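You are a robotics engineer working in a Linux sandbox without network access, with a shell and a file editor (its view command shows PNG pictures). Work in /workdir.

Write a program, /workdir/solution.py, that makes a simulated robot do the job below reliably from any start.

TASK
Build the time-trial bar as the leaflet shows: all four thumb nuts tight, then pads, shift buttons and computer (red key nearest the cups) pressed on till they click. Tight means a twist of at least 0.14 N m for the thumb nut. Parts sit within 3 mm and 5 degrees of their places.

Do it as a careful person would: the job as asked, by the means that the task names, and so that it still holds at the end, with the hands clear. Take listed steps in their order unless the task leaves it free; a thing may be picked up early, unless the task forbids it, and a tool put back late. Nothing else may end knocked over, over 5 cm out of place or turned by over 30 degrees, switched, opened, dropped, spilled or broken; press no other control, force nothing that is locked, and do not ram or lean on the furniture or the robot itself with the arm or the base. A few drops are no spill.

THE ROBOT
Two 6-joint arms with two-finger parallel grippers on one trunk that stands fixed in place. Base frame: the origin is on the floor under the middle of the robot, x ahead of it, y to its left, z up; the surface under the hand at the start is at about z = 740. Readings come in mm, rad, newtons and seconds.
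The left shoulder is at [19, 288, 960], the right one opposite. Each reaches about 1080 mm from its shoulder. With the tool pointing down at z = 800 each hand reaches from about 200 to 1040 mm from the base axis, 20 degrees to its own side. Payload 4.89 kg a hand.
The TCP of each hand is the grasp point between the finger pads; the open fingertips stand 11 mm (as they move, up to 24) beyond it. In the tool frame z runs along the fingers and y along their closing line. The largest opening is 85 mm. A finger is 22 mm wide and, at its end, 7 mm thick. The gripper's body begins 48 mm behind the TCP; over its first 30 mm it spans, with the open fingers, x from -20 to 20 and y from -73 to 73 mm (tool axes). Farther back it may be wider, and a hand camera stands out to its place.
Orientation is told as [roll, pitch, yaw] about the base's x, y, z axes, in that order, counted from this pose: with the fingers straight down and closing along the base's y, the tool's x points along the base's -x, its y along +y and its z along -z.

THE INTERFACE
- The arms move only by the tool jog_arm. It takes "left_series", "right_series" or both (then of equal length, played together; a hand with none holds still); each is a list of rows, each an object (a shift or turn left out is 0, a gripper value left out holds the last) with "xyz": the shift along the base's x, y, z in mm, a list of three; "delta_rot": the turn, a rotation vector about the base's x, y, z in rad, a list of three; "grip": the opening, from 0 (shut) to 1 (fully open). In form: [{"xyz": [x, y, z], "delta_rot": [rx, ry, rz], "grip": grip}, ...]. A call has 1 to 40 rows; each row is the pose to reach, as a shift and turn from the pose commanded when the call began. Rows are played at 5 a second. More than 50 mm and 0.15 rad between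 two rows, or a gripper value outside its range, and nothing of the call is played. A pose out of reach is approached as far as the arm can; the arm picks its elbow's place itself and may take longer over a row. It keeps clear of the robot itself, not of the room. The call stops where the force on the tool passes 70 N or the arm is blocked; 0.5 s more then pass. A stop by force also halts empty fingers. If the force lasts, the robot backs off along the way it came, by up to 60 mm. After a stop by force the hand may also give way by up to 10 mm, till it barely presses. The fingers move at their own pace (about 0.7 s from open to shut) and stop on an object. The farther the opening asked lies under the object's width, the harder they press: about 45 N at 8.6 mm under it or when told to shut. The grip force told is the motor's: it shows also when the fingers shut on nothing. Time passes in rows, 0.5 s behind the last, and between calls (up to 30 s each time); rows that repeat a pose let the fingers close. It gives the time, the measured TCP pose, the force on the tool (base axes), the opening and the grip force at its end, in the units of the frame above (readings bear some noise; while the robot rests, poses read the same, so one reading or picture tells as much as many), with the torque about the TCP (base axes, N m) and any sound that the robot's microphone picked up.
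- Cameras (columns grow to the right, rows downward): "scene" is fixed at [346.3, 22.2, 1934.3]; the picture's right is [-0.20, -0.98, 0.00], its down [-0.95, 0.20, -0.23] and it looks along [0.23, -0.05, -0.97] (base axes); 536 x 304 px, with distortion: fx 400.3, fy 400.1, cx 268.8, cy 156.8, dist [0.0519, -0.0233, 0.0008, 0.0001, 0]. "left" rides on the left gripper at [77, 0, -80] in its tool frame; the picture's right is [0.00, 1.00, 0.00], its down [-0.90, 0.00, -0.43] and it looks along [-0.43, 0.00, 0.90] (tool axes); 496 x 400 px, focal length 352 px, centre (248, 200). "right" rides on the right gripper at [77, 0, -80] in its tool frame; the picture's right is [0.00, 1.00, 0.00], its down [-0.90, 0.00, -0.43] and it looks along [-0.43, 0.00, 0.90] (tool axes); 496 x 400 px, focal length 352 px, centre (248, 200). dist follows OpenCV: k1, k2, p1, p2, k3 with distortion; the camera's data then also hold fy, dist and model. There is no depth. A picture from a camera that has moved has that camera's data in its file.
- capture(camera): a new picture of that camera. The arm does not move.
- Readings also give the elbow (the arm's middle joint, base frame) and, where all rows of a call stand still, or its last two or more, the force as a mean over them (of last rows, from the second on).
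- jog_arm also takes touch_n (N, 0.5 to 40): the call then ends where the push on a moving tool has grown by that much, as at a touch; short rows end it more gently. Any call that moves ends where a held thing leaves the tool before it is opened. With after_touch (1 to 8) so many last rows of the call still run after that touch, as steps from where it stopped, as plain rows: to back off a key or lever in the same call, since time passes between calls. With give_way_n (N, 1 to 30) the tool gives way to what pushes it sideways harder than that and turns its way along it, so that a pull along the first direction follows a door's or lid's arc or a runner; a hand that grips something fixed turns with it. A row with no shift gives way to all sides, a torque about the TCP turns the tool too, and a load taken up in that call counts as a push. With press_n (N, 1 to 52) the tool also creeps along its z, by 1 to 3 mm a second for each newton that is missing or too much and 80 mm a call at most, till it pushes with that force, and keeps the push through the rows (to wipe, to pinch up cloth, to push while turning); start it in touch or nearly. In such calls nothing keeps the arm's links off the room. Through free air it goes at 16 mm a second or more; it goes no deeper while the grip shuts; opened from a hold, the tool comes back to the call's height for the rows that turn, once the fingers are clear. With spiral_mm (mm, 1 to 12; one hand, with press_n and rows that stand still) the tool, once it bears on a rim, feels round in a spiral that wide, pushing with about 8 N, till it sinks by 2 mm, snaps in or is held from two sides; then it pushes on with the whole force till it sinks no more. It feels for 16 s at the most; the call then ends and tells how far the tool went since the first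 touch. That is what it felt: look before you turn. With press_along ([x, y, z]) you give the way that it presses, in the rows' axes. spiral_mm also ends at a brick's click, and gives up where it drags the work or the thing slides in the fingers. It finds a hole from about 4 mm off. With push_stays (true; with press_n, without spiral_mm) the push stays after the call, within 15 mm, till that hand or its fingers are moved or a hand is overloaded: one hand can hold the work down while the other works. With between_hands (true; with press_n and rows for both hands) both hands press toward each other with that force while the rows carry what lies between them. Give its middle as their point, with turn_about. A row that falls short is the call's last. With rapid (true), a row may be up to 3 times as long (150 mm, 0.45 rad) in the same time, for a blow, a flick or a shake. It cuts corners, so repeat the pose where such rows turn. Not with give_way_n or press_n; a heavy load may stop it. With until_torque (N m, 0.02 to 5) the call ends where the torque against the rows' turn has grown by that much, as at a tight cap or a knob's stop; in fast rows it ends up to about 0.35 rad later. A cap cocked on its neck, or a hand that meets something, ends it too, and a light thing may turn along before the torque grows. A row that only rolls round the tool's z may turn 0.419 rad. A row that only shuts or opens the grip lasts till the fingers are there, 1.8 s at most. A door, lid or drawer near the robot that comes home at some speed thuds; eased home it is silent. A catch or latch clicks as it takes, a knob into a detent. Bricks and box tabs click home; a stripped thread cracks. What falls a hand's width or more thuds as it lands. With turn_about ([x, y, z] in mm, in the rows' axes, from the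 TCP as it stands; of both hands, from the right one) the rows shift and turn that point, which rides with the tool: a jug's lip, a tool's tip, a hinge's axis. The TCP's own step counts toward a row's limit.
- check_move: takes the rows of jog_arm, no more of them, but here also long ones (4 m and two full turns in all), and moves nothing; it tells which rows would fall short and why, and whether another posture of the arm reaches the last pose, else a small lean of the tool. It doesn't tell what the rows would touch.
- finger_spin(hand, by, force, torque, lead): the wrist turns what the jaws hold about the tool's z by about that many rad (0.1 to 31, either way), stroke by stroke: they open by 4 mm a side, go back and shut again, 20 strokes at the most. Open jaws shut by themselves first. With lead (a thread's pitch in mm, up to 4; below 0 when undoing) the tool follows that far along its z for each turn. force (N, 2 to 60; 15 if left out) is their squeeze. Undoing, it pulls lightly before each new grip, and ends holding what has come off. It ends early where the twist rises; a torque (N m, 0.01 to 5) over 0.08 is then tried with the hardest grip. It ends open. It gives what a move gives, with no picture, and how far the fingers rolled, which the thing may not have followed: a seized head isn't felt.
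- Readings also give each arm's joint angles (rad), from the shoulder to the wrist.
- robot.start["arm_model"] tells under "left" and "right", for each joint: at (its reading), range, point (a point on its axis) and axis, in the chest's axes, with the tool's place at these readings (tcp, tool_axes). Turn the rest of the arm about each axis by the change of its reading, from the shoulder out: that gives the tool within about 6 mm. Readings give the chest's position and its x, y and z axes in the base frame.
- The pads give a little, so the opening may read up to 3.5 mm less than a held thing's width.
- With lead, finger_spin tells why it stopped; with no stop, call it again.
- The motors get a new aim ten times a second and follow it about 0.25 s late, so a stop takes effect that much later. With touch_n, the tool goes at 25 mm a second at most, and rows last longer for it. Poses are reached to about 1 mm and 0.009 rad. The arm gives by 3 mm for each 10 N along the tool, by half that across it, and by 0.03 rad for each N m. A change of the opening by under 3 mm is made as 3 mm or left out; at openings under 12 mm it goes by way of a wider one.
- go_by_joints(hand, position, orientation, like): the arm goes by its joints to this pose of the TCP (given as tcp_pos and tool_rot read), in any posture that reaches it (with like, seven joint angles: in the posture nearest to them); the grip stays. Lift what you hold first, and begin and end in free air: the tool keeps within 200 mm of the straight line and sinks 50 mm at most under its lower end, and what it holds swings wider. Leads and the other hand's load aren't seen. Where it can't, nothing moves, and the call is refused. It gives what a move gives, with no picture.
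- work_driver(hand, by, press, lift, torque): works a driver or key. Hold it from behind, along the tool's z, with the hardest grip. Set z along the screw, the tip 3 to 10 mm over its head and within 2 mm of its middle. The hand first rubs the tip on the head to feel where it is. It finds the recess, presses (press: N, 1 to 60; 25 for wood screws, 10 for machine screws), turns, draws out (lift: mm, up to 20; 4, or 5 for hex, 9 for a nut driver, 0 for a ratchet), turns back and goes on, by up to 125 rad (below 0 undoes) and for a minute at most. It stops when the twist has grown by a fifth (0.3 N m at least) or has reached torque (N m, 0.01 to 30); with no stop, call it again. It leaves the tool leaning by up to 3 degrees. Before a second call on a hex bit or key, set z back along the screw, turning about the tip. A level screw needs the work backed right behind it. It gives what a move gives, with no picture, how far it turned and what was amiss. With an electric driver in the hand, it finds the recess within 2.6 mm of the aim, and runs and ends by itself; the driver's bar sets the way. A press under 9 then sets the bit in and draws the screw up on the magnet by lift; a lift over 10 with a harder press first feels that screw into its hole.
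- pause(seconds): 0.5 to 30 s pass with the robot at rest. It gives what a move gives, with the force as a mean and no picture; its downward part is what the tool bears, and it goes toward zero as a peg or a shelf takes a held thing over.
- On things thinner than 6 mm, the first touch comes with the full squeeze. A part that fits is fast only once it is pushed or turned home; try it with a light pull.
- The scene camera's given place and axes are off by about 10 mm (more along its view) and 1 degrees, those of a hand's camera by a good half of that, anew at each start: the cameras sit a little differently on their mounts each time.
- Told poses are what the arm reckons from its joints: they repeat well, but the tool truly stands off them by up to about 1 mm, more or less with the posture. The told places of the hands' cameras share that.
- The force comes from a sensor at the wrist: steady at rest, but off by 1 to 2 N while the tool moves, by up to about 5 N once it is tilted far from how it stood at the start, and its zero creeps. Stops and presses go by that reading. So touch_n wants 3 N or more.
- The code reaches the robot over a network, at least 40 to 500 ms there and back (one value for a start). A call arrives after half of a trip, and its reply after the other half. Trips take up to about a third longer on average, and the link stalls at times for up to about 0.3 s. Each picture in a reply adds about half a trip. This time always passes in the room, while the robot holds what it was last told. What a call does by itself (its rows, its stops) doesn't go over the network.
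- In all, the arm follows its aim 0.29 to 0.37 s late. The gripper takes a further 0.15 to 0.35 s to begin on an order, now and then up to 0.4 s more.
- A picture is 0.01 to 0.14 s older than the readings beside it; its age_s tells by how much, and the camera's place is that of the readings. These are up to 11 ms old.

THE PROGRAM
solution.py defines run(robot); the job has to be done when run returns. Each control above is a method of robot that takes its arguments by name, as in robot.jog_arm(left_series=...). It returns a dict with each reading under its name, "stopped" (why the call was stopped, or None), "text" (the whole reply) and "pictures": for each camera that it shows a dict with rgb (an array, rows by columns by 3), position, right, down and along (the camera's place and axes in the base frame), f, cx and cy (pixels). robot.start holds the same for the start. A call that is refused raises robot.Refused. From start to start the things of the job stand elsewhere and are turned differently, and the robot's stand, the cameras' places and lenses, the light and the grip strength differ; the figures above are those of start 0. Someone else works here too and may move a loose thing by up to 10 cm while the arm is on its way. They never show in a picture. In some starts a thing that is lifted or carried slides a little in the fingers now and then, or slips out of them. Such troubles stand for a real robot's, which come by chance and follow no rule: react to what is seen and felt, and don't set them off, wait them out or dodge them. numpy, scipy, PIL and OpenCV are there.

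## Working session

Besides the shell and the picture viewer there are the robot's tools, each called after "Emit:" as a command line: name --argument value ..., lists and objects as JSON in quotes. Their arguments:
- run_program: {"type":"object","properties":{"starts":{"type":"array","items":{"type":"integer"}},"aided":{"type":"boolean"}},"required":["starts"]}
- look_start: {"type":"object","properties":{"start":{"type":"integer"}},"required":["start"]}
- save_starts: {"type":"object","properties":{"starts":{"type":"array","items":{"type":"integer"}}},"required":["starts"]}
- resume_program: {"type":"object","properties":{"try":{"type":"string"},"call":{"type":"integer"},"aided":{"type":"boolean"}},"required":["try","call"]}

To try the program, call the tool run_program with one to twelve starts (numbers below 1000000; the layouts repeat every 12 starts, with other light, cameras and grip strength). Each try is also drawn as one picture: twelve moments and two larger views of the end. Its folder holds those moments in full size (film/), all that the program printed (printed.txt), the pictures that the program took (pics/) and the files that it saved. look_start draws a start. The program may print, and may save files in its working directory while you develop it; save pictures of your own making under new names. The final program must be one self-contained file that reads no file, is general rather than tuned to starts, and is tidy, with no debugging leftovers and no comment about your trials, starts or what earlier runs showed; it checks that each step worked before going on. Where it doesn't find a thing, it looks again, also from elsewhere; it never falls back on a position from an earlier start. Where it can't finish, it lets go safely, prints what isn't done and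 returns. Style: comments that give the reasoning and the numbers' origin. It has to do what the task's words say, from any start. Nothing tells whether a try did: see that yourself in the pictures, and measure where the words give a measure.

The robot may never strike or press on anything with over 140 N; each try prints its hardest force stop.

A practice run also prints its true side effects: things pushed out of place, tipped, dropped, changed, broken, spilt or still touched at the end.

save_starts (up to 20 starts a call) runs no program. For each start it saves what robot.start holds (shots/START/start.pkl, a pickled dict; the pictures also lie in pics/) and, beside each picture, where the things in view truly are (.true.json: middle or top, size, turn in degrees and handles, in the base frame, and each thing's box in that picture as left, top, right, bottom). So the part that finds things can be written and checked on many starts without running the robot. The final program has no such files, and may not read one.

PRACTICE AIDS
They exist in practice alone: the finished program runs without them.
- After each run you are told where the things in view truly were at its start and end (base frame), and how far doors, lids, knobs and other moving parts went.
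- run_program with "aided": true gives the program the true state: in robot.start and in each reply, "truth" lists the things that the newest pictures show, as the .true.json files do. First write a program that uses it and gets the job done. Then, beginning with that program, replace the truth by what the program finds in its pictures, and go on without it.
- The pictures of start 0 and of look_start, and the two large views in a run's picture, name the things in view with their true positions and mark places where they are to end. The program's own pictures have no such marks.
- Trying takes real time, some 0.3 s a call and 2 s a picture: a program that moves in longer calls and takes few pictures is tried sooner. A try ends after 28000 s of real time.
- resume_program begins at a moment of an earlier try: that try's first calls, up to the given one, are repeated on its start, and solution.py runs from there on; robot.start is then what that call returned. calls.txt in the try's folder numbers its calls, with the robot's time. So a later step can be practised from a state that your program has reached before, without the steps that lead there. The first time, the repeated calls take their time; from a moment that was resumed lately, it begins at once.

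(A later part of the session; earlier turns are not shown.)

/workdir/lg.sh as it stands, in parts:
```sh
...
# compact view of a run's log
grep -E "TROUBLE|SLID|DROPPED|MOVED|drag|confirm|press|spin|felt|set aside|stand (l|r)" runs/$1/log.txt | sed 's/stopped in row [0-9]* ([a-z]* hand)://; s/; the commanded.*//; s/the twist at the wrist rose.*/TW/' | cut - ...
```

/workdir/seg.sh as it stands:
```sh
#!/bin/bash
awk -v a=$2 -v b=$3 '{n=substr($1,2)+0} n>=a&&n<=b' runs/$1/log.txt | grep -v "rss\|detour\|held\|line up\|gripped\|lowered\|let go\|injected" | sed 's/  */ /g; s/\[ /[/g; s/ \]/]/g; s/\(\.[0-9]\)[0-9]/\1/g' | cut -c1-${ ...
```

```bash
cd /workdir && for s in 118 119 120 121; do echo == $s; grep -B3 -A4 "didn't shut" runs/048_start$s/log.txt | sed 's/  */ /g; s/\[ /[/g; s/ \]/]/g; s/\(\.[0-9]\)[0-9]/\1/g' | grep -v "rss\|detour" | cut -c1-140; done; grep -h "centre\|spin.*twist" runs/048_*/log.txt | sed 's/  */ /g' | cut -c1-70
```

```text
== 118
[426 828s] inspect thumb nut 1.0 [0.6 0.7 -0.6] [-0. -0.0 -0.]
[426 828s] take thumb nut left hold[0, 0, 7] tilt 0.0 room 7.5 1
[433 840s] gripped 0.0 42.1 [1.8 0.5 0.4] [-0.1 0.1 -0.3] [0.0 -0.0 0.1]
[435 845s] TROUBLE the fingers didn't shut on the thumb nut [374.9 -60.2 836.8] [-179.9 0. -174.2] 34.0 [1.4 0.7 0.]
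[443 860s] centre left 22.0 [1.7 0.2 0.9] [-0.1 0.0 -0.2] [-0.2 0.2 -0.1] [112.0 55. 146.7] [-180. -0.0 -180.]
[449 872s] inspect thumb nut 0.0 [1.5 -0.8 0.7] [-0. 0. -0.]
[452 876s] inspect thumb nut 0.0 [-1.6 1.3 0.7] [0. -0. -0.]
[452 876s] found thumb nut 0.5 [311.1 6.4 739.7] [-0.0 -0.0 25.4]
== 119
[167 290s] inspect silver riser 1.0 [0.2 0.5 0.4] [-0. 0.0 0.0]
[167 290s] take silver riser right hold[0.0, 0.0, 5.0] tilt 0.0 room 7.6 1
[174 302s] gripped 0.0 48.8 [-0.2 -0.2 -0.2] [-0.5 -0.0 0.3] [-0.0 -0.0 -0.0]
[176 307s] TROUBLE the fingers didn't shut on the silver riser [752.0 -546.4 836.2] [180. 0.1 179.6] 42.3 [-0.3 -0.4 -0.6]
[182 315s] inspect silver riser 0.0 [0.0 -0.5 -0.1] [0. -0. -1.4]
[182 315s] found silver riser 0.4 [771.0 -495.6 740.2] [-0.0 -0.0 179.5]
[182 315s] MOVED silver riser 0.8 [18.7 50.9 0.1] [-0.0 -0.0 179.9]
[187 324s] inspect silver riser 1.0 [0.1 -0.4 0.0] [0. -0.0 -0.0]
--
[601 1396s] inspect thumb nut 0.9 [0.4 -0.5 -0.6] [-0.6 -0.0 0.]
[601 1396s] take thumb nut left hold[0, 0, 6] tilt 11.9 room 2.1 1
[608 1408s] gripped 12.0 61.4 [-1.6 1.6 -0.5] [-0.3 -0.0 -0.2] [-0.0 -0.0 -0.0]
[610 1412s] TROUBLE the fingers didn't shut on the thumb nut [505.7 81.8 840.0] [179.9 12.0 130.3] 36.1 [-0.6 1. -0.9]
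[612 1415s] set aside thumb nut [522.5 55.7 749.6] [5.6 89.9 88.8] 9 True
[616 1435s] inspect thumb nut 0.6 [-0.2 -0.1 -0.0] [-6.1 0.0 0.]
[616 1435s] found thumb nut 0.2 [527.3 56.8 740.3] [-0. 0.0 25.4]
[619 1439s] inspect thumb nut 0.5 [-0.7 -3.1 0.0] [-6.8 0. 0.]
== 120
[112 231s] inspect red riser 0.9 [0.0 0.1 0.5] [-0.0 -0. -0.0]
[112 231s] take red riser left hold[0.0, 0.0, 10.0] tilt 0.0 room 7.6 1
[119 244s] gripped 0.0 45.5 [0.5 0.8 0.] [-0.0 0.4 -0.0] [0.2 -0. -0.1]
[121 248s] TROUBLE the fingers didn't shut on the red riser [626.6 342.1 837.9] [180. 0. 142.5] 42.5 [0.2 0.4 -0.8]
[127 262s] inspect red riser 0.0 [0.0 0.3 -0.2] [0. -0.0 0.0]
[127 262s] found red riser 0.7 [566.9 380.9 740.0] [-0.0 0.0 141.8]
[127 262s] MOVED red riser 0.9 [71.0 5.5 -0.3] [0.0 0.0 -0.5]
[132 275s] inspect red riser 0.9 [-0.0 -0.1 0.1] [-0.0 -0.0 0.]
== 121
[502 776s] inspect cup 0.9 [0.3 0.0 0.4] [-0.0 -0.0 0.]
[502 776s] take cup right hold[0.0, 39.0, 15.0] tilt 14.5 room 6.2 1
[509 786s] gripped 0.0 46.1 [-0.3 0.7 0.7] [-0.4 -0. -0.7] [-0.1 -0.0 -0.1]
[511 790s] TROUBLE the fingers didn't shut on the cup [637.9 -333.3 842.3] [-165.6 0.1 -149.4] 16.7 [-0.2 0.9 -0.2]
[517 799s] inspect cup 0.0 [-1.3 -4.2 0.4] [0.0 0.0 -2.7]
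[517 799s] found cup 0.4 [602.3 -400.3 740.3] [-0.0 -0.0 29.4]
[517 799s] MOVED cup 0.9 [-64.5 22.6 0.5] [0.0 0.0 -1.0]
[522 806s] inspect cup 0.9 [0.3 0.1 -0.5] [-0.0 -0.0 0.0]
[420 815s] centre left 22.00 [1.8 0.5 0.8] [-0.26 0.43 -0.07] [ 0.13 0
[443 860s] centre left 22.00 [1.7 0.2 0.9] [-0.15 0.09 -0.22] [-0.22 0
[461 894s] centre left 22.00 [1.8 0.6 0.6] [ 0.29 0.13 -0.34] [ 0.01 0
[487 1093s] spin 36.79 160.91 the twist at the wrist rose to the torqu
[502 1130s] centre right 22.00 [0.6 0.3 0.3] [-0.52 0.57 -0.34] [ 0.12
[529 1341s] spin 37.19 162.51 the twist at the wrist rose to the torqu
[582 1599s] spin 37.19 163.44 the twist at the wrist rose to the torqu
[634 1853s] spin 37.37 162.97 the twist at the wrist rose to the torqu
[492 878s] centre left 22.10 [-1.2 0.9 0.8] [-0.02 -0.01 0.2 ] [0.18 0
[518 1075s] spin 36.81 162.81 the twist at the wrist rose to the torqu
[532 1098s] centre right 22.10 [ 0.3 -0.6 0. ] [-0.18 -0.08 -0. ] [-0.
[557 1305s] spin 37.21 162.98 the twist at the wrist rose to the torqu
[674 1699s] spin 36.81 160.72 the twist at the wrist rose to the torqu
[723 1934s] spin 36.81 162.26 the twist at the wrist rose to the torqu
[443 884s] centre left 22.00 [0.2 0.5 0.2] [0.01 0.02 0.18] [-0.13 -0.
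[471 1079s] spin 36.67 160.60 the twist at the wrist rose to the torqu
[485 1105s] centre right 22.00 [-0.2 0.3 1.8] [ 0.07 -0.07 -0.38] [-0.
[512 1309s] spin 37.35 163.15 the twist at the wrist rose to the torqu
[547 1522s] spin 37.25 162.69 the twist at the wrist rose to the torqu
[604 1774s] spin 37.25 163.10 the twist at the wrist rose to the torqu
[550 849s] centre left 22.00 [ 0.4 0.1 -0.9] [-0.01 0.34 -0.12] [ 0.18
[578 1040s] spin 36.83 162.75 the twist at the wrist rose to the torqu
[592 1062s] centre right 22.00 [-0.2 0.5 -0.1] [0.13 0.23 0.35] [ 0.11
[619 1261s] spin 37.23 163.35 the twist at the wrist rose to the torqu
[650 1454s] spin 36.65 164.13 the twist at the wrist rose to the torqu
[705 1689s] spin 37.23 163.00 the twist at the wrist rose to the torqu
```

View /workdir/runs/048_start119/film.png

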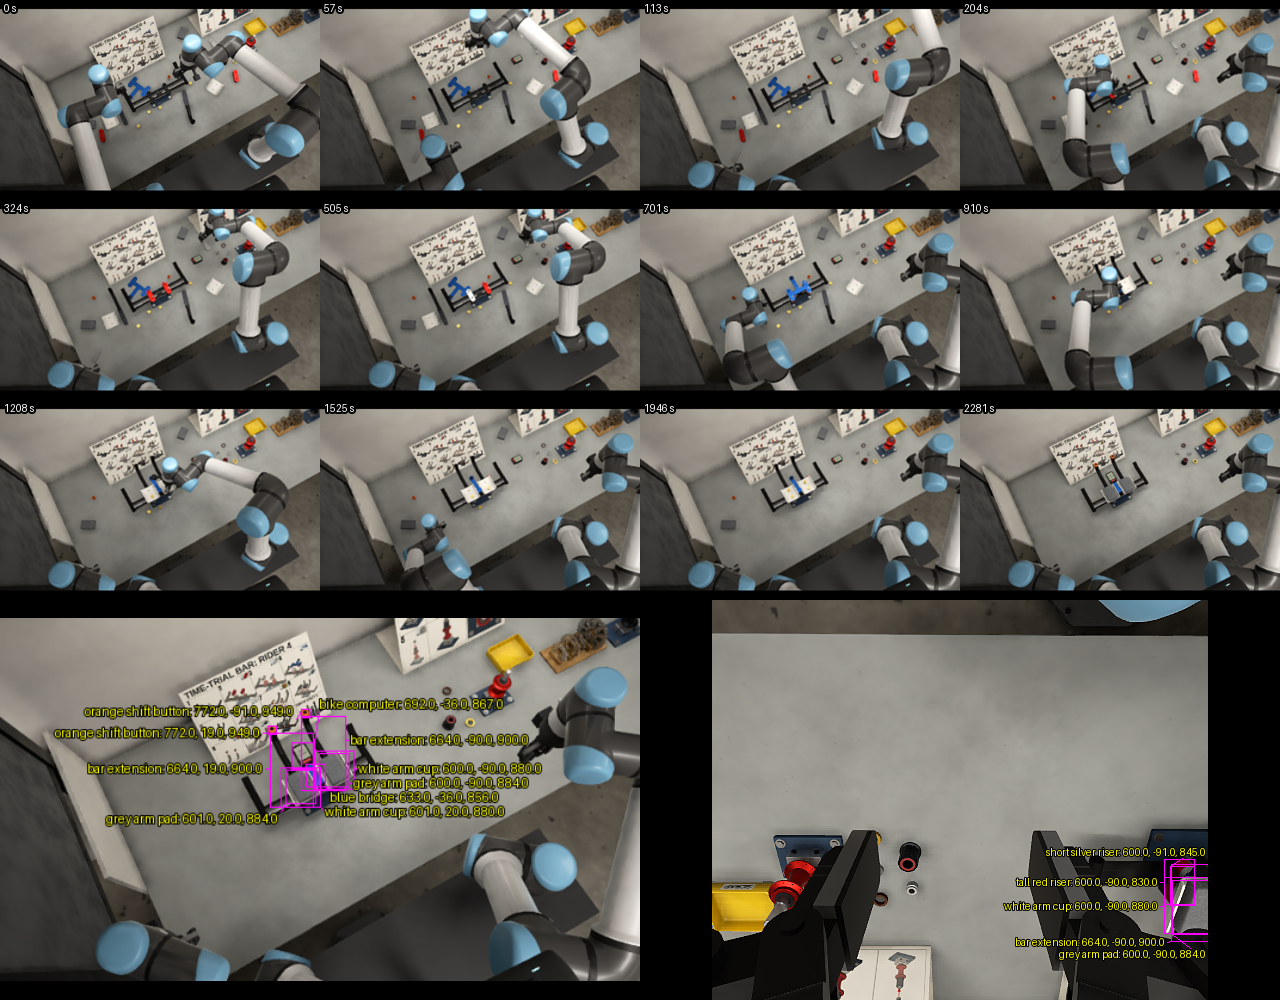

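Emit:
run_program --starts '[122,123,124,125,126,127,128,129]'

```text
start 122: the program ran to its end; ended at 2049 s after 916 calls; force stops 0; side effects: none; picture: runs/049_start122/film.png
truly, at the start (base frame, mm): tall red riser middle [448.0, 157.0, 750.0], turned 12.0 degrees; tall red riser middle [444.0, -339.0, 750.0], turned -16.0 degrees; short silver riser middle [439.0, 488.0, 745.0], turned -131.0 degrees; short silver riser middle [660.0, -368.0, 745.0], turned 127.0 degrees; blue bridge middle [673.0, 21.0, 746.0], turned 4.0 degrees; bar extension middle [620.0, 354.0, 782.0], turned -92.0 degrees; bar extension middle [603.0, -131.0, 782.0], turned 109.0 degrees; white arm cup middle [340.0, 283.0, 750.0], turned -22.0 degrees; white arm cup middle [385.0, -175.0, 750.0], turned -36.0 degrees; thumb nut middle [477.0, 61.0, 746.0], turned -137.0 degrees; thumb nut middle [642.0, 147.0, 746.0], turned -175.0 degrees; grey arm pad middle [702.0, 459.0, 750.0], turned 155.0 degrees; orange shift button middle [535.0, 468.0, 752.0], turned -170.0 degrees; thumb nut middle [486.0, -45.0, 746.0], turned 114.0 degrees; thumb nut middle [486.0, -223.0, 746.0], turned -35.0 degrees; grey arm pad middle [652.0, -252.0, 750.0], turned -127.0 degrees
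truly, at the end (base frame, mm): blue bridge middle [583.0, 65.0, 856.0], turned -90.0 degrees; bar extension middle [614.0, 119.0, 900.0], turned -91.0 degrees; bar extension middle [614.0, 10.0, 900.0], turned -90.0 degrees; white arm cup middle [551.0, 121.0, 880.0], turned -90.0 degrees; white arm cup middle [551.0, 11.0, 880.0], turned -90.0 degrees; grey arm pad middle [551.0, 121.0, 884.0], turned 90.0 degrees; orange shift button middle [722.0, 118.0, 949.0], turned -158.0 degrees; grey arm pad middle [551.0, 11.0, 884.0], turned -90.0 degrees; orange shift button middle [722.0, 10.0, 949.0], turned 179.0 degrees; bike computer middle [642.0, 65.0, 867.0], turned -90.0 degrees
Trying again: the extension is not in the fingers as it should be.
Trying again: the right arm was stopped: stopped in row 5 (right hand): the held thing left the tool; the commanded pose is now the measured one.
Trying again: the left arm was stopped: stopped in row 6 (left hand): the held thing left the tool; the commanded pose is now the measured one.
Trying again: the left arm was stopped: stopped in row 8 (left hand): the held thing left the tool; the commanded pose is now the measured one.
Trying again: the fingers didn't shut on the thumb nut.
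The bar is built.

start 123: the program ran to its end; ended at 2278 s after 805 calls; force stops 0; side effects: none; picture: runs/049_start123/film.png
truly, at the start (base frame, mm): tall red riser middle [886.0, 309.0, 750.0], turned -126.0 degrees; tall red riser middle [395.0, -535.0, 750.0], turned 70.0 degrees; short silver riser middle [594.0, 431.0, 745.0], turned -147.0 degrees; short silver riser middle [759.0, -563.0, 745.0], turned -169.0 degrees; blue bridge middle [730.0, -92.0, 746.0], turned -89.0 degrees; bar extension middle [596.0, 79.0, 782.0], turned -95.0 degrees; bar extension middle [675.0, -283.0, 782.0], turned -132.0 degrees; white arm cup middle [359.0, 100.0, 750.0], turned -106.0 degrees; white arm cup middle [454.0, -265.0, 750.0], turned 1.0 degrees; thumb nut middle [516.0, 318.0, 746.0], turned 130.0 degrees; thumb nut middle [781.0, 138.0, 746.0], turned -98.0 degrees; grey arm pad middle [573.0, 215.0, 750.0], turned 148.0 degrees; orange shift button middle [658.0, 15.0, 752.0], turned 24.0 degrees; thumb nut middle [503.0, -93.0, 746.0], turned 141.0 degrees; thumb nut middle [450.0, -378.0, 746.0], turned 109.0 degrees; grey arm pad middle [544.0, -485.0, 750.0], turned 112.0 degrees
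truly, at the end (base frame, mm): tall red riser middle [600.0, -140.0, 830.0], turned 90.0 degrees; short silver riser middle [600.0, -140.0, 845.0], turned 90.0 degrees; blue bridge middle [633.0, -85.0, 856.0], turned -90.0 degrees; bar extension middle [664.0, -30.0, 900.0], turned -90.0 degrees; bar extension middle [664.0, -140.0, 900.0], turned -90.0 degrees; white arm cup middle [601.0, -31.0, 880.0], turned -90.0 degrees; white arm cup middle [601.0, -140.0, 880.0], turned -90.0 degrees; grey arm pad middle [601.0, -31.0, 884.0], turned 90.0 degrees; orange shift button middle [772.0, -30.0, 949.0], turned 31.0 degrees; grey arm pad middle [601.0, -140.0, 884.0], turned 90.0 degrees; orange shift button middle [772.0, -140.0, 949.0], turned 123.0 degrees; bike computer middle [692.0, -85.0, 867.0], turned -90.0 degrees
The bar is built.

start 124: the program ran to its end; ended at 1832 s after 766 calls; force stops 0; side effects: none; picture: runs/049_start124/film.png
truly, at the start (base frame, mm): tall red riser middle [970.0, 417.0, 750.0], turned 106.0 degrees; tall red riser middle [860.0, -272.0, 750.0], turned 76.0 degrees; short silver riser middle [728.0, 421.0, 745.0], turned 143.0 degrees; short silver riser middle [739.0, -340.0, 745.0], turned -21.0 degrees; blue bridge middle [810.0, 101.0, 746.0], turned -76.0 degrees; bar extension middle [538.0, 145.0, 782.0], turned 176.0 degrees; bar extension middle [476.0, -140.0, 782.0], turned -11.0 degrees; white arm cup middle [663.0, 272.0, 750.0], turned -138.0 degrees; white arm cup middle [626.0, -346.0, 750.0], turned -90.0 degrees; thumb nut middle [519.0, 309.0, 746.0], turned 141.0 degrees; thumb nut middle [864.0, 349.0, 746.0], turned -138.0 degrees; grey arm pad middle [833.0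, 262.0, 750.0], turned 24.0 degrees; orange shift button middle [760.0, -21.0, 752.0], turned -75.0 degrees; thumb nut middle [886.0, -120.0, 746.0], turned -144.0 degrees; thumb nut middle [593.0, 25.0, 746.0], turned -126.0 degrees; grey arm pad middle [773.0, -107.0, 750.0], turned 168.0 degrees
truly, at the end (base frame, mm): tall red riser middle [700.0, -40.0, 830.0], turned 90.0 degrees; short silver riser middle [700.0, -40.0, 845.0], turned -90.0 degrees; blue bridge middle [733.0, 15.0, 856.0], turned -90.0 degrees; bar extension middle [764.0, 70.0, 900.0], turned -90.0 degrees; bar extension middle [764.0, -40.0, 900.0], turned -90.0 degrees; white arm cup middle [700.0, 69.0, 880.0], turned -89.0 degrees; white arm cup middle [701.0, -40.0, 880.0], turned -90.0 degrees; grey arm pad middle [700.0, 69.0, 884.0], turned 90.0 degrees; orange shift button middle [872.0, 71.0, 949.0], turned -93.0 degrees; thumb nut middle [678.0, -40.0, 880.0], turned -135.0 degrees; thumb nut middle [722.0, -40.0, 880.0], turned -129.0 degrees; grey arm pad middle [701.0, -40.0, 884.0], turned -90.0 degrees; orange shift button middle [872.0, -41.0, 949.0], turned -81.0 degrees; bike computer middle [792.0, 15.0, 867.0], turned -90.0 degrees
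The bar is built.

start 125: the program ran to its end; ended at 2131 s after 791 calls; force stops 0; side effects: none; picture: runs/049_start125/film.png
truly, at the start (base frame, mm): tall red riser middle [867.0, 447.0, 750.0], turned -139.0 degrees; tall red riser middle [536.0, -319.0, 750.0], turned -150.0 degrees; short silver riser middle [835.0, 93.0, 745.0], turned -12.0 degrees; short silver riser middle [1031.0, -415.0, 745.0], turned -21.0 degrees; blue bridge middle [880.0, -83.0, 746.0], turned 95.0 degrees; bar extension middle [650.0, 156.0, 782.0], turned 97.0 degrees; bar extension middle [819.0, -276.0, 782.0], turned -77.0 degrees; white arm cup middle [615.0, 287.0, 750.0], turned 69.0 degrees; white arm cup middle [582.0, -145.0, 750.0], turned 116.0 degrees; thumb nut middle [796.0, 318.0, 746.0], turned -84.0 degrees; thumb nut middle [652.0, 63.0, 746.0], turned -91.0 degrees; grey arm pad middle [897.0, 239.0, 750.0], turned 161.0 degrees; orange shift button middle [1083.0, 238.0, 752.0], turned -133.0 degrees; thumb nut middle [679.0, -3.0, 746.0], turned 92.0 degrees; thumb nut middle [664.0, -336.0, 746.0], turned -5.0 degrees; grey arm pad middle [812.0, -419.0, 750.0], turned -67.0 degrees
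truly, at the end (base frame, mm): tall red riser middle [750.0, -90.0, 830.0], turned 90.0 degrees; blue bridge middle [783.0, -36.0, 856.0], turned -90.0 degrees; bar extension middle [814.0, 20.0, 900.0], turned -89.0 degrees; bar extension middle [813.0, -90.0, 900.0], turned -90.0 degrees; white arm cup middle [751.0, 20.0, 880.0], turned 90.0 degrees; white arm cup middle [750.0, -90.0, 880.0], turned 90.0 degrees; grey arm pad middle [751.0, 20.0, 884.0], turned 90.0 degrees; orange shift button middle [922.0, 21.0, 949.0], turned -133.0 degrees; grey arm pad middle [750.0, -90.0, 884.0], turned -90.0 degrees; orange shift button middle [922.0, -90.0, 949.0], turned 114.0 degrees; bike computer middle [842.0, -36.0, 867.0], turned -90.0 degrees
The bar is built.

start 126: the program ran to its end; ended at 2259 s after 882 calls; force stops 0; side effects: none; picture: runs/049_start126/film.png
truly, at the start (base frame, mm): tall red riser middle [683.0, 335.0, 750.0], turned 82.0 degrees; tall red riser middle [713.0, -506.0, 750.0], turned -178.0 degrees; short silver riser middle [507.0, 147.0, 745.0], turned 37.0 degrees; short silver riser middle [515.0, -335.0, 745.0], turned -107.0 degrees; blue bridge middle [836.0, -98.0, 746.0], turned -90.0 degrees; bar extension middle [724.0, 140.0, 782.0], turned -67.0 degrees; bar extension middle [718.0, -273.0, 782.0], turned -102.0 degrees; white arm cup middle [775.0, 436.0, 750.0], turned 41.0 degrees; white arm cup middle [688.0, -389.0, 750.0], turned -8.0 degrees; thumb nut middle [629.0, -14.0, 746.0], turned -74.0 degrees; thumb nut middle [508.0, -24.0, 746.0], turned -51.0 degrees; grey arm pad middle [959.0, 274.0, 750.0], turned 9.0 degrees; orange shift button middle [792.0, 45.0, 752.0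], turned -175.0 degrees; thumb nut middle [632.0, -175.0, 746.0], turned -162.0 degrees; thumb nut middle [485.0, -422.0, 746.0], turned -43.0 degrees; grey arm pad middle [796.0, -498.0, 750.0], turned 166.0 degrees
truly, at the end (base frame, mm): tall red riser middle [700.0, -140.0, 830.0], turned 90.0 degrees; tall red riser middle [700.0, -30.0, 830.0], turned -90.0 degrees; short silver riser middle [700.0, -31.0, 845.0], turned 90.0 degrees; short silver riser middle [700.0, -141.0, 845.0], turned -90.0 degrees; blue bridge middle [733.0, -85.0, 856.0], turned -90.0 degrees; bar extension middle [764.0, -31.0, 900.0], turned -90.0 degrees; bar extension middle [764.0, -140.0, 900.0], turned -90.0 degrees; white arm cup middle [700.0, -141.0, 880.0], turned -90.0 degrees; white arm cup middle [701.0, -30.0, 880.0], turned -90.0 degrees; grey arm pad middle [700.0, -141.0, 884.0], turned 90.0 degrees; orange shift button middle [872.0, -140.0, 949.0], turned -168.0 degrees; grey arm pad middle [701.0, -30.0, 884.0], turned 89.0 degrees; orange shift button middle [872.0, -31.0, 949.0], turned -114.0 degrees; bike computer middle [792.0, -85.0, 867.0], turned -90.0 degrees
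Trying again: the right arm was stopped: stopped in row 9 (right hand): the held thing left the tool; the commanded pose is now the measured one.
The bar is built.

start 127: the program ran to its end; ended at 2199 s after 890 calls; force stops 0; side effects: none; picture: runs/049_start127/film.png
truly, at the start (base frame, mm): tall red riser middle [486.0, 203.0, 750.0], turned -131.0 degrees; tall red riser middle [500.0, -195.0, 750.0], turned -51.0 degrees; short silver riser middle [853.0, 558.0, 745.0], turned -119.0 degrees; short silver riser middle [515.0, -322.0, 745.0], turned 12.0 degrees; blue bridge middle [783.0, 47.0, 746.0], turned -96.0 degrees; bar extension middle [764.0, 322.0, 782.0], turned -91.0 degrees; bar extension middle [722.0, -170.0, 782.0], turned -107.0 degrees; white arm cup middle [646.0, 525.0, 750.0], turned -19.0 degrees; white arm cup middle [455.0, -15.0, 750.0], turned 124.0 degrees; thumb nut middle [453.0, 355.0, 746.0], turned -28.0 degrees; thumb nut middle [635.0, 273.0, 746.0], turned 38.0 degrees; grey arm pad middle [858.0, 464.0, 750.0], turned -69.0 degrees; orange shift button middle [705.0, 179.0, 752.0], turned 154.0 degrees; thumb nut middle [599.0, 166.0, 746.0], turned -57.0 degrees; thumb nut middle [853.0, -62.0, 746.0], turned -105.0 degrees; grey arm pad middle [764.0, -284.0, 750.0], turned -97.0 degrees
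truly, at the end (base frame, mm): blue bridge middle [683.0, 65.0, 856.0], turned -90.0 degrees; bar extension middle [714.0, 119.0, 900.0], turned -90.0 degrees; bar extension middle [714.0, 10.0, 900.0], turned -90.0 degrees; white arm cup middle [650.0, 120.0, 880.0], turned -90.0 degrees; white arm cup middle [650.0, 10.0, 880.0], turned 90.0 degrees; grey arm pad middle [650.0, 120.0, 884.0], turned -90.0 degrees; orange shift button middle [822.0, 119.0, 949.0], turned 150.0 degrees; grey arm pad middle [650.0, 10.0, 884.0], turned -89.0 degrees; orange shift button middle [822.0, 10.0, 949.0], turned 93.0 degrees; bike computer middle [742.0, 65.0, 867.0], turned -90.0 degrees
Trying again: the thumb nut has slid in the fingers.
The bar is built.

start 128: the program ran to its end; ended at 1479 s after 711 calls; force stops 0; side effects: none; picture: runs/049_start128/film.png
truly, at the start (base frame, mm): tall red riser middle [727.0, 174.0, 750.0], turned -54.0 degrees; tall red riser middle [667.0, -230.0, 750.0], turned 167.0 degrees; short silver riser middle [619.0, 238.0, 745.0], turned -92.0 degrees; short silver riser middle [856.0, -476.0, 745.0], turned -106.0 degrees; blue bridge middle [732.0, -22.0, 746.0], turned -87.0 degrees; bar extension middle [583.0, 447.0, 782.0], turned -105.0 degrees; bar extension middle [675.0, -340.0, 782.0], turned -83.0 degrees; white arm cup middle [424.0, 180.0, 750.0], turned 5.0 degrees; white arm cup middle [394.0, -390.0, 750.0], turned 78.0 degrees; thumb nut middle [647.0, 146.0, 746.0], turned -169.0 degrees; thumb nut middle [508.0, -210.0, 746.0], turned 94.0 degrees; grey arm pad middle [805.0, 359.0, 750.0], turned 157.0 degrees; orange shift button middle [677.0, 308.0, 752.0], turned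 -49.0 degrees; thumb nut middle [560.0, 21.0, 746.0], turned -20.0 degrees; thumb nut middle [398.0, -280.0, 746.0], turned -25.0 degrees; grey arm pad middle [659.0, -424.0, 750.0], turned -92.0 degrees
truly, at the end (base frame, mm): tall red riser middle [600.0, -30.0, 830.0], turned -90.0 degrees; tall red riser middle [600.0, -140.0, 830.0], turned 90.0 degrees; short silver riser middle [600.0, -30.0, 845.0], turned -90.0 degrees; short silver riser middle [600.0, -140.0, 845.0], turned -90.0 degrees; blue bridge middle [633.0, -86.0, 856.0], turned -91.0 degrees; bar extension middle [666.0, -30.0, 898.0], turned -90.0 degrees; bar extension middle [626.0, -63.0, 828.0], turned 93.0 degrees; white arm cup middle [424.0, 180.0, 750.0], turned 5.0 degrees; white arm cup middle [394.0, -390.0, 750.0], turned 78.0 degrees; thumb nut middle [647.0, 146.0, 746.0], turned -169.0 degrees; thumb nut middle [508.0, -210.0, 746.0], turned 94.0 degrees; grey arm pad middle [805.0, 359.0, 750.0], turned 157.0 degrees; orange shift button middle [677.0, 308.0, 752.0], turned -49.0 degrees; thumb nut middle [560.0, 21.0, 746.0], turned -20.0 degrees; thumb nut middle [398.0, -280.0, 746.0], turned -25.0 degrees; grey arm pad middle [659.0, -424.0, 750.0], turned -92.0 degrees
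Trying again: the right arm was stopped: stopped in row 5 (right hand): the held thing left the tool; the commanded pose is now the measured one.
Trying again: the right arm was stopped: stopped in row 16 (right hand): the held thing left the tool; the commanded pose is now the measured one.
Trying again: no extension is to be found.
Trying again: no extension is to be found.
Trying again: no extension is to be found.
Trying again: no extension is to be found.
Trying again: no extension is to be found.
Trying again: no extension is to be found.
Trying again: no extension is to be found.
Trying again: no extension is to be found.
Trying again: no extension is to be found.
Trying again: no extension is to be found.
Trying again: no extension is to be found.
Trying again: no extension is to be found.
Trying again: no extension is to be found.
Trying again: no extension is to be found.
Trying again: no extension is to be found.
Trying again: no extension is to be found.
Trying again: no extension is to be found.
Trying again: no extension is to be found.
Trying again: no extension is to be found.
Trying again: no extension is to be found.
Trying again: no extension is to be found.
Trying again: no extension is to be found.
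Trying again: no extension is to be found.
Trying again: no extension is to be found.
Trying again: no extension is to be found.
Given up: the extension could not be mounted.
Not mounted: extension, cup, cup, thumb nut, thumb nut, thumb nut, thumb nut, pad, pad, shift button, shift button, computer.

start 129: the program ran to its end; ended at 2124 s after 880 calls; force stops 0; side effects: none; picture: runs/049_start129/film.png
truly, at the start (base frame, mm): tall red riser middle [514.0, 75.0, 750.0], turned -24.0 degrees; tall red riser middle [448.0, -175.0, 750.0], turned -127.0 degrees; short silver riser middle [768.0, 246.0, 745.0], turned -145.0 degrees; short silver riser middle [751.0, -470.0, 745.0], turned 88.0 degrees; blue bridge middle [744.0, -10.0, 746.0], turned -88.0 degrees; bar extension middle [505.0, 334.0, 782.0], turned 57.0 degrees; bar extension middle [750.0, -262.0, 782.0], turned -96.0 degrees; white arm cup middle [823.0, 362.0, 750.0], turned 159.0 degrees; white arm cup middle [537.0, -285.0, 750.0], turned -96.0 degrees; thumb nut middle [517.0, 151.0, 746.0], turned 8.0 degrees; thumb nut middle [536.0, -204.0, 746.0], turned 23.0 degrees; grey arm pad middle [657.0, 125.0, 750.0], turned -100.0 degrees; orange shift button middle [700.0, 320.0, 752.0], turned -66.0 degrees; thumb nut middle [444.0, -277.0, 746.0], turned 28.0 degrees; thumb nut middle [713.0, -128.0, 746.0], turned -8.0 degrees; grey arm pad middle [710.0, -356.0, 750.0], turned -70.0 degrees
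truly, at the end (base frame, mm): tall red riser middle [600.0, -41.0, 830.0], turned -90.0 degrees; short silver riser middle [600.0, -40.0, 845.0], turned -90.0 degrees; blue bridge middle [633.0, 15.0, 856.0], turned -90.0 degrees; bar extension middle [664.0, 69.0, 900.0], turned -90.0 degrees; bar extension middle [664.0, -40.0, 900.0], turned -90.0 degrees; white arm cup middle [601.0, 70.0, 880.0], turned 90.0 degrees; white arm cup middle [601.0, -40.0, 880.0], turned -91.0 degrees; grey arm pad middle [601.0, 70.0, 884.0], turned -90.0 degrees; orange shift button middle [772.0, 68.0, 949.0], turned -71.0 degrees; grey arm pad middle [601.0, -40.0, 884.0], turned -89.0 degrees; orange shift button middle [772.0, -41.0, 949.0], turned -123.0 degrees; bike computer middle [692.0, 15.0, 867.0], turned -90.0 degrees
Trying again: the right arm was stopped: stopped in row 1 (right hand): the held thing left the tool; the commanded pose is now the measured one.
Trying again: the fingers didn't shut on the red riser.
Trying again: the right arm was stopped: stopped in row 4 (right hand): the held thing left the tool; the commanded pose is now the measured one.
The bar is built.
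```

```bash
cd /workdir && grep -n "STEP" runs/049_start128/log.txt | tail -2 && ./seg.sh 049_start128 300 720 140 | grep -v "no extension is" | tail -60; cat pics.py
```

```text
118:[339 581s] STEP extension [  0.  55. 118.]
150:[522 1043s] STEP extension [  0. -55. 118.]
[308 535s] seated 0.9 [0.3 0. 0.2] [-0.0 0.5 -0.0]
[308 535s] STEP bridge [0. 0. 110.]
[316 550s] inspect bridge 0.9 [-0.2 -0.1 0.0] [-0.1 0.3 -0.0]
[316 550s] take bridge left hold[45.0, 0.0, 4.0] tilt 0.3 room 7.4 1
[339 581s] seated 0.8 [0.0 -0.4 -0.2] [-0.0 0.8 -0.2]
[339 581s] STEP extension [0. 55. 118.]
[347 595s] inspect extension 0.9 [0.2 0.4 0.4] [-0. 0.1 -0.2]
[347 595s] take extension right hold[38.0, 0.0, 6.0] tilt 0.1 room 7.6 1
[358 613s] DROPPED extension [27.8 24.3 191.6] [-179.7 -0.2 -172.5]
[376 648s] fallen extension 0.5 [561.8 -69.0 857.5] [0.9 2.7 6.7]
[382 684s] confirm NOT extension 0.4 [625.2 -62.2 898.5]
[382 684s] fallen extension 0.5 [547.7 -70.7 858.2] [0.9 6.1 6.9]
[388 720s] confirm NOT extension 0.5 [613.5 -63.5 895.3]
[453 832s] fallen extension 0.3 [406.8 531.7 754.6] [-89.9 1.1 177.9]
[475 901s] fallen extension 0.4 [530.0 -73.8 862.6] [-4.8 6.2 6.7]
[481 942s] confirm NOT extension 0.4 [595.3 -62.3 899.4]
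[481 942s] set aside extension [520.4 463.7 740.0] [-0.0 -0. -14.6] 18 True
[484 976s] inspect extension 0.7 [0.3 -0.3 0.3] [0.0 -0.0 -0.0]
[484 976s] found extension 0.2 [520.7 463.3 740.4] [-0. -0.0 -14.6]
[484 976s] take extension left hold[172.0, 0.0, 70.0] tilt 24.0 room 7.6 1
[496 1001s] set down [571.7 411.4 740.3] [0.0 0. -89.6]
[503 1014s] inspect extension 0.9 [-0.2 -0.3 0.3] [-0.0 0.0 0.1]
[503 1014s] take extension left hold[38.0, 0.0, 6.0] tilt 12.0 room 7.6 1
[522 1043s] seated 0.9 [-0.1 -0.0 3.1] [-0.4 2.4 0.0]
[522 1043s] STEP extension [0. -55. 118.]
[589 1126s] fallen extension 0.3 [407.6 531.3 754.9] [-89.9 1.1 177.8]
[611 1194s] fallen extension 0.4 [563.0 -65.3 858.9] [1.5 -0.8 1.1]
[617 1232s] confirm NOT extension 0.5 [624.1 -65.3 903.8]
[681 1340s] fallen extension 0.3 [407.5 532. 754.6] [-89.9 1.1 177.6]
[703 1408s] fallen extension 0.4 [562.5 -65.5 858.5] [0.9 -0.4 1.2]
[709 1445s] confirm NOT extension 0.5 [623.9 -64.8 903.]

from sv import *
import sys
def show(items,cols=5,sc=.62):
    ims=[]
    for run,c in items:
        pm=picmap(run);k=min(pm,key=lambda k:abs(k-c))
        im=cv2.resize(cv2.imread(f'runs/{run}/pics/{pm[k]}.png')[::-1,::-1],None,fx=sc,fy=sc,interpolation=cv2.INTER_AREA);im=(255*(im/255.)**.75).astype(np.uint8);cv2.putText(im,f'{run[9:]}:{k}',(3,14),0,.5,(0,255,255),1);ims.append(im)
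    sheet(ims,cols)
if __name__=='__main__':
    r=sys.argv[1];show([(f'{r}_start{a.split(":")[0]}',int(c)) for a in sys.argv[2:] for c in a.split(':')[1].split(',')])
```

```bash
cd /workdir && cat src/g_scene.py; sed -n 120,183p src/e_find.py
```

```text
# ---------------------------------------------------------------------------------------------
# The scene: what is known of the room and of where each part is
# ---------------------------------------------------------------------------------------------

REACH_LOW, REACH_HIGH = (180.0, -950.0), (1280.0, 950.0)    # what the hand cameras can survey
FRINGE = 70.0           # the outer strip of that, where they see too little of what stands on the table
WORKPLACE = 680.0       # mm to either side of the stand; what lies beyond belongs to other jobs
KNOCK = Body([box((-20, 20), (-20, 20), (-60, -40))])       # marks a place that the palm has to shun


def overlaps(shape, where, things):
    return Obstacles(things).distance(apply(where, shape.inside), 1.0) < 0


def middle_of(shape, where):
    return apply(where, shape.bounds.mean(0))


class Part:
    def __init__(self, kind):
        self.kind = kind
        self.pose = None        # where it lies loose; None while it is held, mounted or missing
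        self.seat = None        # its place on the stand, once it is mounted
        self.last = None        # where it was last known to be, till it has been looked for there
        self.fell = False       # whether it has been dropped, so that it may lie on any side
        self.held = False
        self.handled = False    # whether it has ever been picked up
        self.searches = 0       # how often the whole table has been searched for it

    @property
    def middle(self):
        return middle_of(self.kind.shape, self.pose)

    def distance(self, points):
        return self.kind.shape.distance(apply(inv(self.pose), points), 200).min()

    def lose(self, near):
        self.pose, self.held, self.last = None, False, np.r_[near[:2], TABLE_Z]


class Scene:
    def __init__(self, arms):
        self.arms = arms
        self.parts = [Part(kind) for kind in KINDS for _ in kind.seats]
        self.leaflets, self.walls, self.clutter = [], [], []
        self.parked = {}        # each arm's body at its resting place
        self.decoys = []        # kinds and places at which a close look showed something else
        self.low, self.high = np.array(REACH_LOW), np.array(REACH_HIGH)     # the table's corners

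    def loose(self, kind=None):
        return [p for p in self.parts if p.pose is not None and kind in (None, p.kind)]

    def missing(self, kind=None):
        return [p for p in self.parts if p.pose is None and p.seat is None and not p.held and kind in (None, p.kind)]

    def built(self, arm, but=None):
        if arm.stand is None:
            return []
        mounted = [p for p in self.parts if p.seat is not None and p is not but]
        return [(STAND, arm.stand)] + [(p.kind.shape, arm.stand @ p.seat) for p in mounted]

    def shapes(self, arm, but=None):
        """All things of known shape, which may hide others in a picture."""
        return self.built(arm, but) + self.leaflets + [(p.kind.shape, p.pose) for p in self.loose() if p is not but]

    def fixed(self, arm):
        others = [body for other, body in self.parked.items() if other is not arm]
        return self.clutter + self.walls + others + [(KNOCK, tool) for tool in arm.knocks]

    def space(self, arm, but=None):
        return Space(arm, self.shapes(arm, but) + self.fixed(arm))

    def space_with(self, arm, filled):
        """The space as it would be with these seats filled and no loose parts about."""
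        built = [(kind.shape, arm.stand @ seat) for kind, seat in filled]
        return Space(arm, [(STAND, arm.stand)] + built + self.leaflets + self.fixed(arm))

    def space_ahead(self, arm, part):
        """The space as it will be when it is this part's turn."""
        step = KINDS.index(part.kind)
        built = self.space_with(arm, [(kind, seat) for kind in KINDS[:step + 1] for seat in kind.seats])
        return Space(arm, built.things + [(p.kind.shape, p.pose) for p in self.loose() if p is not part])

    def find_stand(self, views):
        table = TableMap(views, [], (300, -400), (1000, 400))
        found = table.search(*pattern(STAND), np.radians(np.arange(-45, 46, 3)), 1)
        return found[0][1] if found and found[0][0] > 0.2 else None

    def find_leaflets(self, views):
        arm = self.arms[0]
        known = self.built(arm)
        table = TableMap(views, known, (arm.stand[0, 3] + 100, -1200), (REACH_HIGH[0], 1200))
        found = []
        for side in (1, -1):
            for score, guess in table.search(*leaflet_corner(side), np.radians(np.arange(-15, 16, 1.5)), 6):
                belief, where = examine(LEAFLET, guess, views, known, reaches=(12, 8, 4, 2))
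                found.append((score * belief, where))
        self.leaflets = []
        for merit, where in sorted(found, key=lambda entry: -entry[0]):
            if merit > 0.11 and not overlaps(LEAFLET, where, self.shapes(arm)):
                self.leaflets.append((LEAFLET, where))

    def find_edges(self, views):
        """The table's edges. Nothing is known of the room beyond, so a wall is assumed on each but the front one."""
        arm = self.arms[0]
        table = TableMap(views, self.shapes(arm), REACH_LOW, REACH_HIGH)
        self.walls = []
        for axis, corner, sign in ((0, self.low, -1), (0, self.high, 1), (1, self.low, -1), (1, self.high, 1)):
            span = (self.low[0], self.high[0]) if axis else arm.stand[1, 3] + np.array([-600, 600])
            edge = table.long_line(axis, span, arm.stand[axis, 3] + sign * np.array([280, 1500]))
            if edge is None and axis:
                edge = corner[axis] - sign * FRINGE
            if edge is not None:
                corner[axis] = edge
                if (axis, sign) != (0, -1):
                    extent = [(-2000, 2000), (-2000, 2000), (0, 2500)]
                    extent[axis] = (edge, edge + sign * 1000)
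                    self.walls.append((Body([box(*extent)]), np.eye(4)))

    def find_clutter(self, views):
        table = TableMap(views, self.shapes(self.arms[0]), self.low, self.high)
        self.clutter = [(Body([solid]), np.eye(4)) for solid in table.clutter(self.low + 25, self.high - 25)]

    def match(self, part, views):
        """How credible a loose part is near its pose in these views, and where exactly."""
        # Each fit starts from the table again, or its small errors in height would add up.
        height = apply(part.pose, part.kind.shape.corners)[:, 2].min() - TABLE_Z
        guess = shifted(part.pose, (0, 0, -height)) if height < 3 else part.pose
        belief, where = examine(part.kind.shape, guess, views, self.shapes(views[-1].arm, part))
        # A round part's fit spins freely, and would take the planned grasp round with it.
        return belief, where @ flat(0, 0, 0, -yaw_of(inv(guess) @ where) * (part.kind.symmetry == ROUND))

    def map(self, views, known, low, high):
        return TableMap(views, known, np.maximum(low, self.low - 30), np.minimum(high, self.high + 30))

    def decoy(self, kind, where):
        middle = middle_of(kind.shape, where)
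        return (abs(middle[1] - self.arms[0].stand[1, 3]) > WORKPLACE
                or any(k is kind and norm(at - middle) < 10 for k, at in self.decoys))

    def find_parts(self, views, least, low=REACH_LOW, high=REACH_HIGH, only=None):
        """Looks for the missing parts, or for only one, between two corners. Returns the finds with their merits."""
        arm = views[-1].arm
        known = self.shapes(arm)
        table = self.map(views, known, low, high)
        wanted, guesses, found = [only] if only else [part for part in self.missing() if not part.fell], [], {}
        for kind in KINDS:
            count = sum(part.kind is kind for part in wanted)
            for score, guess in table.search(*pattern(kind.shape), kind.yaws(np.eye(4)), count + 5) if count else ():
                belief, where = examine(kind.shape, guess, views, known)
                if belief > 0.5 and not self.decoy(kind, where):
                    guesses.append((score * belief, kind, where))
        for merit, kind, where in sorted(guesses, key=lambda entry: -entry[0]):
            parts = [part for part in wanted if part.kind is kind and part.pose is None]
            if merit > least and parts and not overlaps(kind.shape, where, self.shapes(arm)):
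                part = min(parts, key=lambda p: np.inf if p.last is None else norm(p.last - where[:3, 3]))
                part.pose, found[part] = where, merit
                note("  found", kind.name, merit, where)
        return found

    def find_fallen(self, part, views, low=REACH_LOW, high=REACH_HIGH):
        """Looks for a dropped part, on any of its sides and on or against other things.

        Returns how credible the best pose is, and that pose.
        """
        kind, shape, random = part.kind, part.kind.shape, np.random.default_rng(0)
        known = self.shapes(views[-1].arm, part)
        table = self.map(views, [each for each in known if each[0].colour == shape.colour] + self.leaflets, low, high)
        # It can't lie where something else does: what was there before it fell, unless it knocked that aside.
        solid = self.built(views[-1].arm) + self.leaflets + (self.clutter if part.handled else [])
        solid += [(p.kind.shape, p.pose) for p in self.loose() if p is not part and self.match(p, views)[0] > 0.7]
        things = Obstacles(known)

        def judge(guess, freedom):
            belief, where = examine(shape, guess, views, known, freedom)
            skin = apply(where, kind.skin)
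            height = skin[:, 2].min() - TABLE_Z
            borne = -3 < min(height, abs(things.distance(skin, 10))) < 4 and not overlaps(shape, where, solid)
            shown = sorted(view.share(shape, where, known) for view in views)[-2:]
            # A pad's outline is the same either way up, so a pose that also explains marks counts for more.
            index, outline = shape.edges_seen(apply(inv(where), views[-1].camera[:3, 3]))
            marks = shape.is_mark[index]
            belief *= 1 + 0.5 * np.average(marks, weights=shape.lengths[index] * (outline | marks))
            return belief * ramp(min(shown), 0, 0.3) * (borne and not self.decoy(kind, where)), where

        def guesses(rests, heights, count):
            found = [(score, guess @ raised) for rest in rests for raised in (shifted(rest, (0, 0, z)) for z in heights)
                     for score, guess in table.search(*pattern(shape, raised), kind.yaws(rest), 4)]
            return [guess for _, guess in best(found, count)]

        def best(pool, count=1):
            return sorted(pool, key=lambda entry: -entry[0])[:count]

        # The map is too coarse to tell how a small part is turned.
        turns = np.radians(range(0, 360, 30)) if kind.radius < 15 else [0]
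        lying = best([judge(turned_about(guess, middle_of(shape, guess), (0, 0, yaw)), ON_TABLE)
                      for guess in guesses(kind.rests, [0], 10) for yaw in turns] + [(0, None)])[0]
        if lying[0] > 0.9:
            return lying
        pool = [judge(guess, LEANING) for guess in (
            *guesses(kind.rests, [0, 10, 20, 30], 20), *guesses(kind.rests, range(40, 170, 10), 10),
            *guesses(kind.slants(), [0], 20), *[part.pose] * (part.pose is not None))]
        # A leaning part matches its guess only roughly, so the best fits are shaken and tried again.
        for spread in np.linspace(0.6, 0.1, 150 * bool(pool)):
            where = best(pool, 8)[int(min(len(pool), 8) * random.random() ** 2)][1]
            shaken = turned_about(where, middle_of(shape, where), spread * random.normal(size=3) * 0.6)
            pool.append(judge(shifted(shaken, 8 * spread * random.normal(size=3)), LEANING))
        # Given more freedom, any shape matches a little better.
        return best([lying] + [entry for entry in pool if entry[0] > lying[0] + 0.08])[0]

        Looks along the stretch of the other axis given by span, and allows for a skew of 2 degrees.
        """
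        field = np.moveaxis(self.edges(0)[0 if axis else DIRECTIONS // 2], axis, 0) / 255
        seen = np.moveaxis(self.mean(0, lambda view, lay: 1) > 0.5, axis, 0)
        places, others = (self.low[i] + CELL * np.arange(self.size[i]) for i in (axis, 1 - axis))
        columns = np.flatnonzero((others > span[0]) & (others < span[1]))
        best = np.zeros(len(places))
        for skew in np.radians(np.arange(-2, 2.1, 0.5)):
            rows = np.arange(len(places))[:, None] + np.round(skew * (columns - columns.mean())).astype(int)
            rows = np.clip(rows, 0, len(places) - 1)
            best = np.maximum(best, field[rows, columns].sum(1) / np.maximum(seen[rows, columns].sum(1), 500 / CELL))
        best *= (places > min(search)) & (places < max(search))
        # A wall's foot has a second edge just behind, that of its shadow; take the nearer one.
        strong = places[best > max(0.36, 0.7 * best.max())]
        return strong[abs(strong - search[0]).argmin()] if len(strong) else None

    def clutter(self, low, high):
        """Solids round whatever stands between these corners and is not known.

        A place is taken if it is in view and next to no view shows bare table behind it.
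        """
        heights = np.arange(2, 300, 10)
        cells = self.low + CELL * np.moveaxis(np.indices(self.size), 0, 2)[::2, ::2]
        taken = np.zeros((*cells.shape[:2], len(heights)), bool)
        for k, height in enumerate(heights):
            views, bare = np.zeros((2, *self.size), np.float32)
            for view, lay, seen, _ in self.layers(height):
                views += seen
                bare += seen * lay(view.tint("bare"))
            taken[..., k] = ((views > (0.5 if k else 1.5)) & (bare < 0.15 * views))[::2, ::2]
        # Thin shreds are shadows and the like, and what is there stands on the table.
        taken[..., 0] &= np.all((cells > low) & (cells < high), axis=2)
        taken = ndimage.binary_opening(taken & taken[..., :1], np.ones((3, 3, 1)))
        labels = ndimage.label(taken)[0]
        index = np.argwhere(taken & np.isin(labels, labels[..., 0]))
        points = np.c_[cells[index[:, 0], index[:, 1]], TABLE_Z + heights[index[:, 2]] + 5]
        # One hull for each thing and each 60 mm square, so that none swallows a part beside it.
        group = np.unique(np.c_[labels[tuple(index.T)], index[:, :2] // 12], axis=0, return_inverse=True)[1].ravel()
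        spread = grid((-1, 1), (-1, 1), (-10, 0))
        return [(points[group == g, None] + spread).reshape(-1, 3) for g in np.unique(group)]


def best_views(views, shape, where, others, count):
    worth = [v.share(shape, where, others) / norm(v.camera[:3, 3] - where[:3, 3]) for v in views]
    return [views[i] for i in np.argsort(worth)[::-1][:count] if worth[i] > 0]


def colour_share(views, shape, where, others):
    """How well the pixels that the shape would cover have its colour."""
    (colour, painted), tints = shape.paint(where), []
    for view in views:
        points = apply(where, painted)
        pixels = view.project(points[view.shows(points, others, 2.0)])
        if len(pixels):
            tints += view.sample(view.tint(colour), pixels[None])[0].tolist()
    return np.sum(tints) / max(len(tints), 5)


def examine(shape, guess, views, others, freedom=ON_TABLE, reaches=(8, 5, 3, 2)):
    """Fits a shape near the guess. Returns how credible it is there, from 0 to 1, and its pose."""
    views = best_views(views, shape, guess, others, 4)
    where, matches = fit(shape, guess, views, others, freedom, reaches, about=pose(turn=guess[:3, :3].T))
    return support(matches) * min(1.0, colour_share(views, shape, where, others) / 0.7), where
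```

```bash
cd /workdir && grep -n "capture" runs/049_start128/calls.txt | awk '{print $1}' | cut -d: -f2 | awk '$1>350&&$1<392' | tr '\n' ' '; python3 pics.py 049 128:364,368,372,376,379,382,385,388,522,617; grep -B3 -A1 "DROPPED" runs/049_start128/log.txt | sed 's/  */ /g' | cut -c1-200
```

```text
366 369 372 376 379 382 385 388 391 [201 369s] take red riser right hold[0.0, 0.0, 10.0] tilt 0.03 room 7.62 1
[208 382s] gripped 28.10 48.7 [ 0.3 -0.7 0.5] [ 0.73 0.54 -0.58] [-0.12 -0.03 0.24]
[211 385s] TROUBLE the right arm was stopped: stopped in row 5 (right hand): the held thing left the tool; the commanded pose is [ 745.05 -325.04 898.86] [-180. 0.11 -144.02] 0.00 [-0.1 -0.2 0.3]
[212 386s] DROPPED red riser [ 145.78 -240.31 158.93] [ 179.86 0.08 -143.98]
[227 409s] fallen red riser 1.05 [ 768.86 -349.67 740.1 ] [ 0.01 0.02 29.56]
--
[347 595s] take extension right hold[38.0, 0.0, 6.0] tilt 0.10 room 7.62 1
[354 606s] gripped 28.10 48.2 [-0.9 0.3 0.5] [-0.4 -0.65 -0.38] [0.34 0.02 0.02]
[357 612s] TROUBLE the right arm was stopped: stopped in row 16 (right hand): the held thing left the tool; the commanded pose is [627.49 -60.45 931.45] [-179.71 -0.29 -172.61] 0.00 [ 0.2 -0.1 0.3]
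[358 613s] DROPPED extension [ 27.87 24.3 191.61] [-179.78 -0.27 -172.57]
[372 635s] detour 2
```

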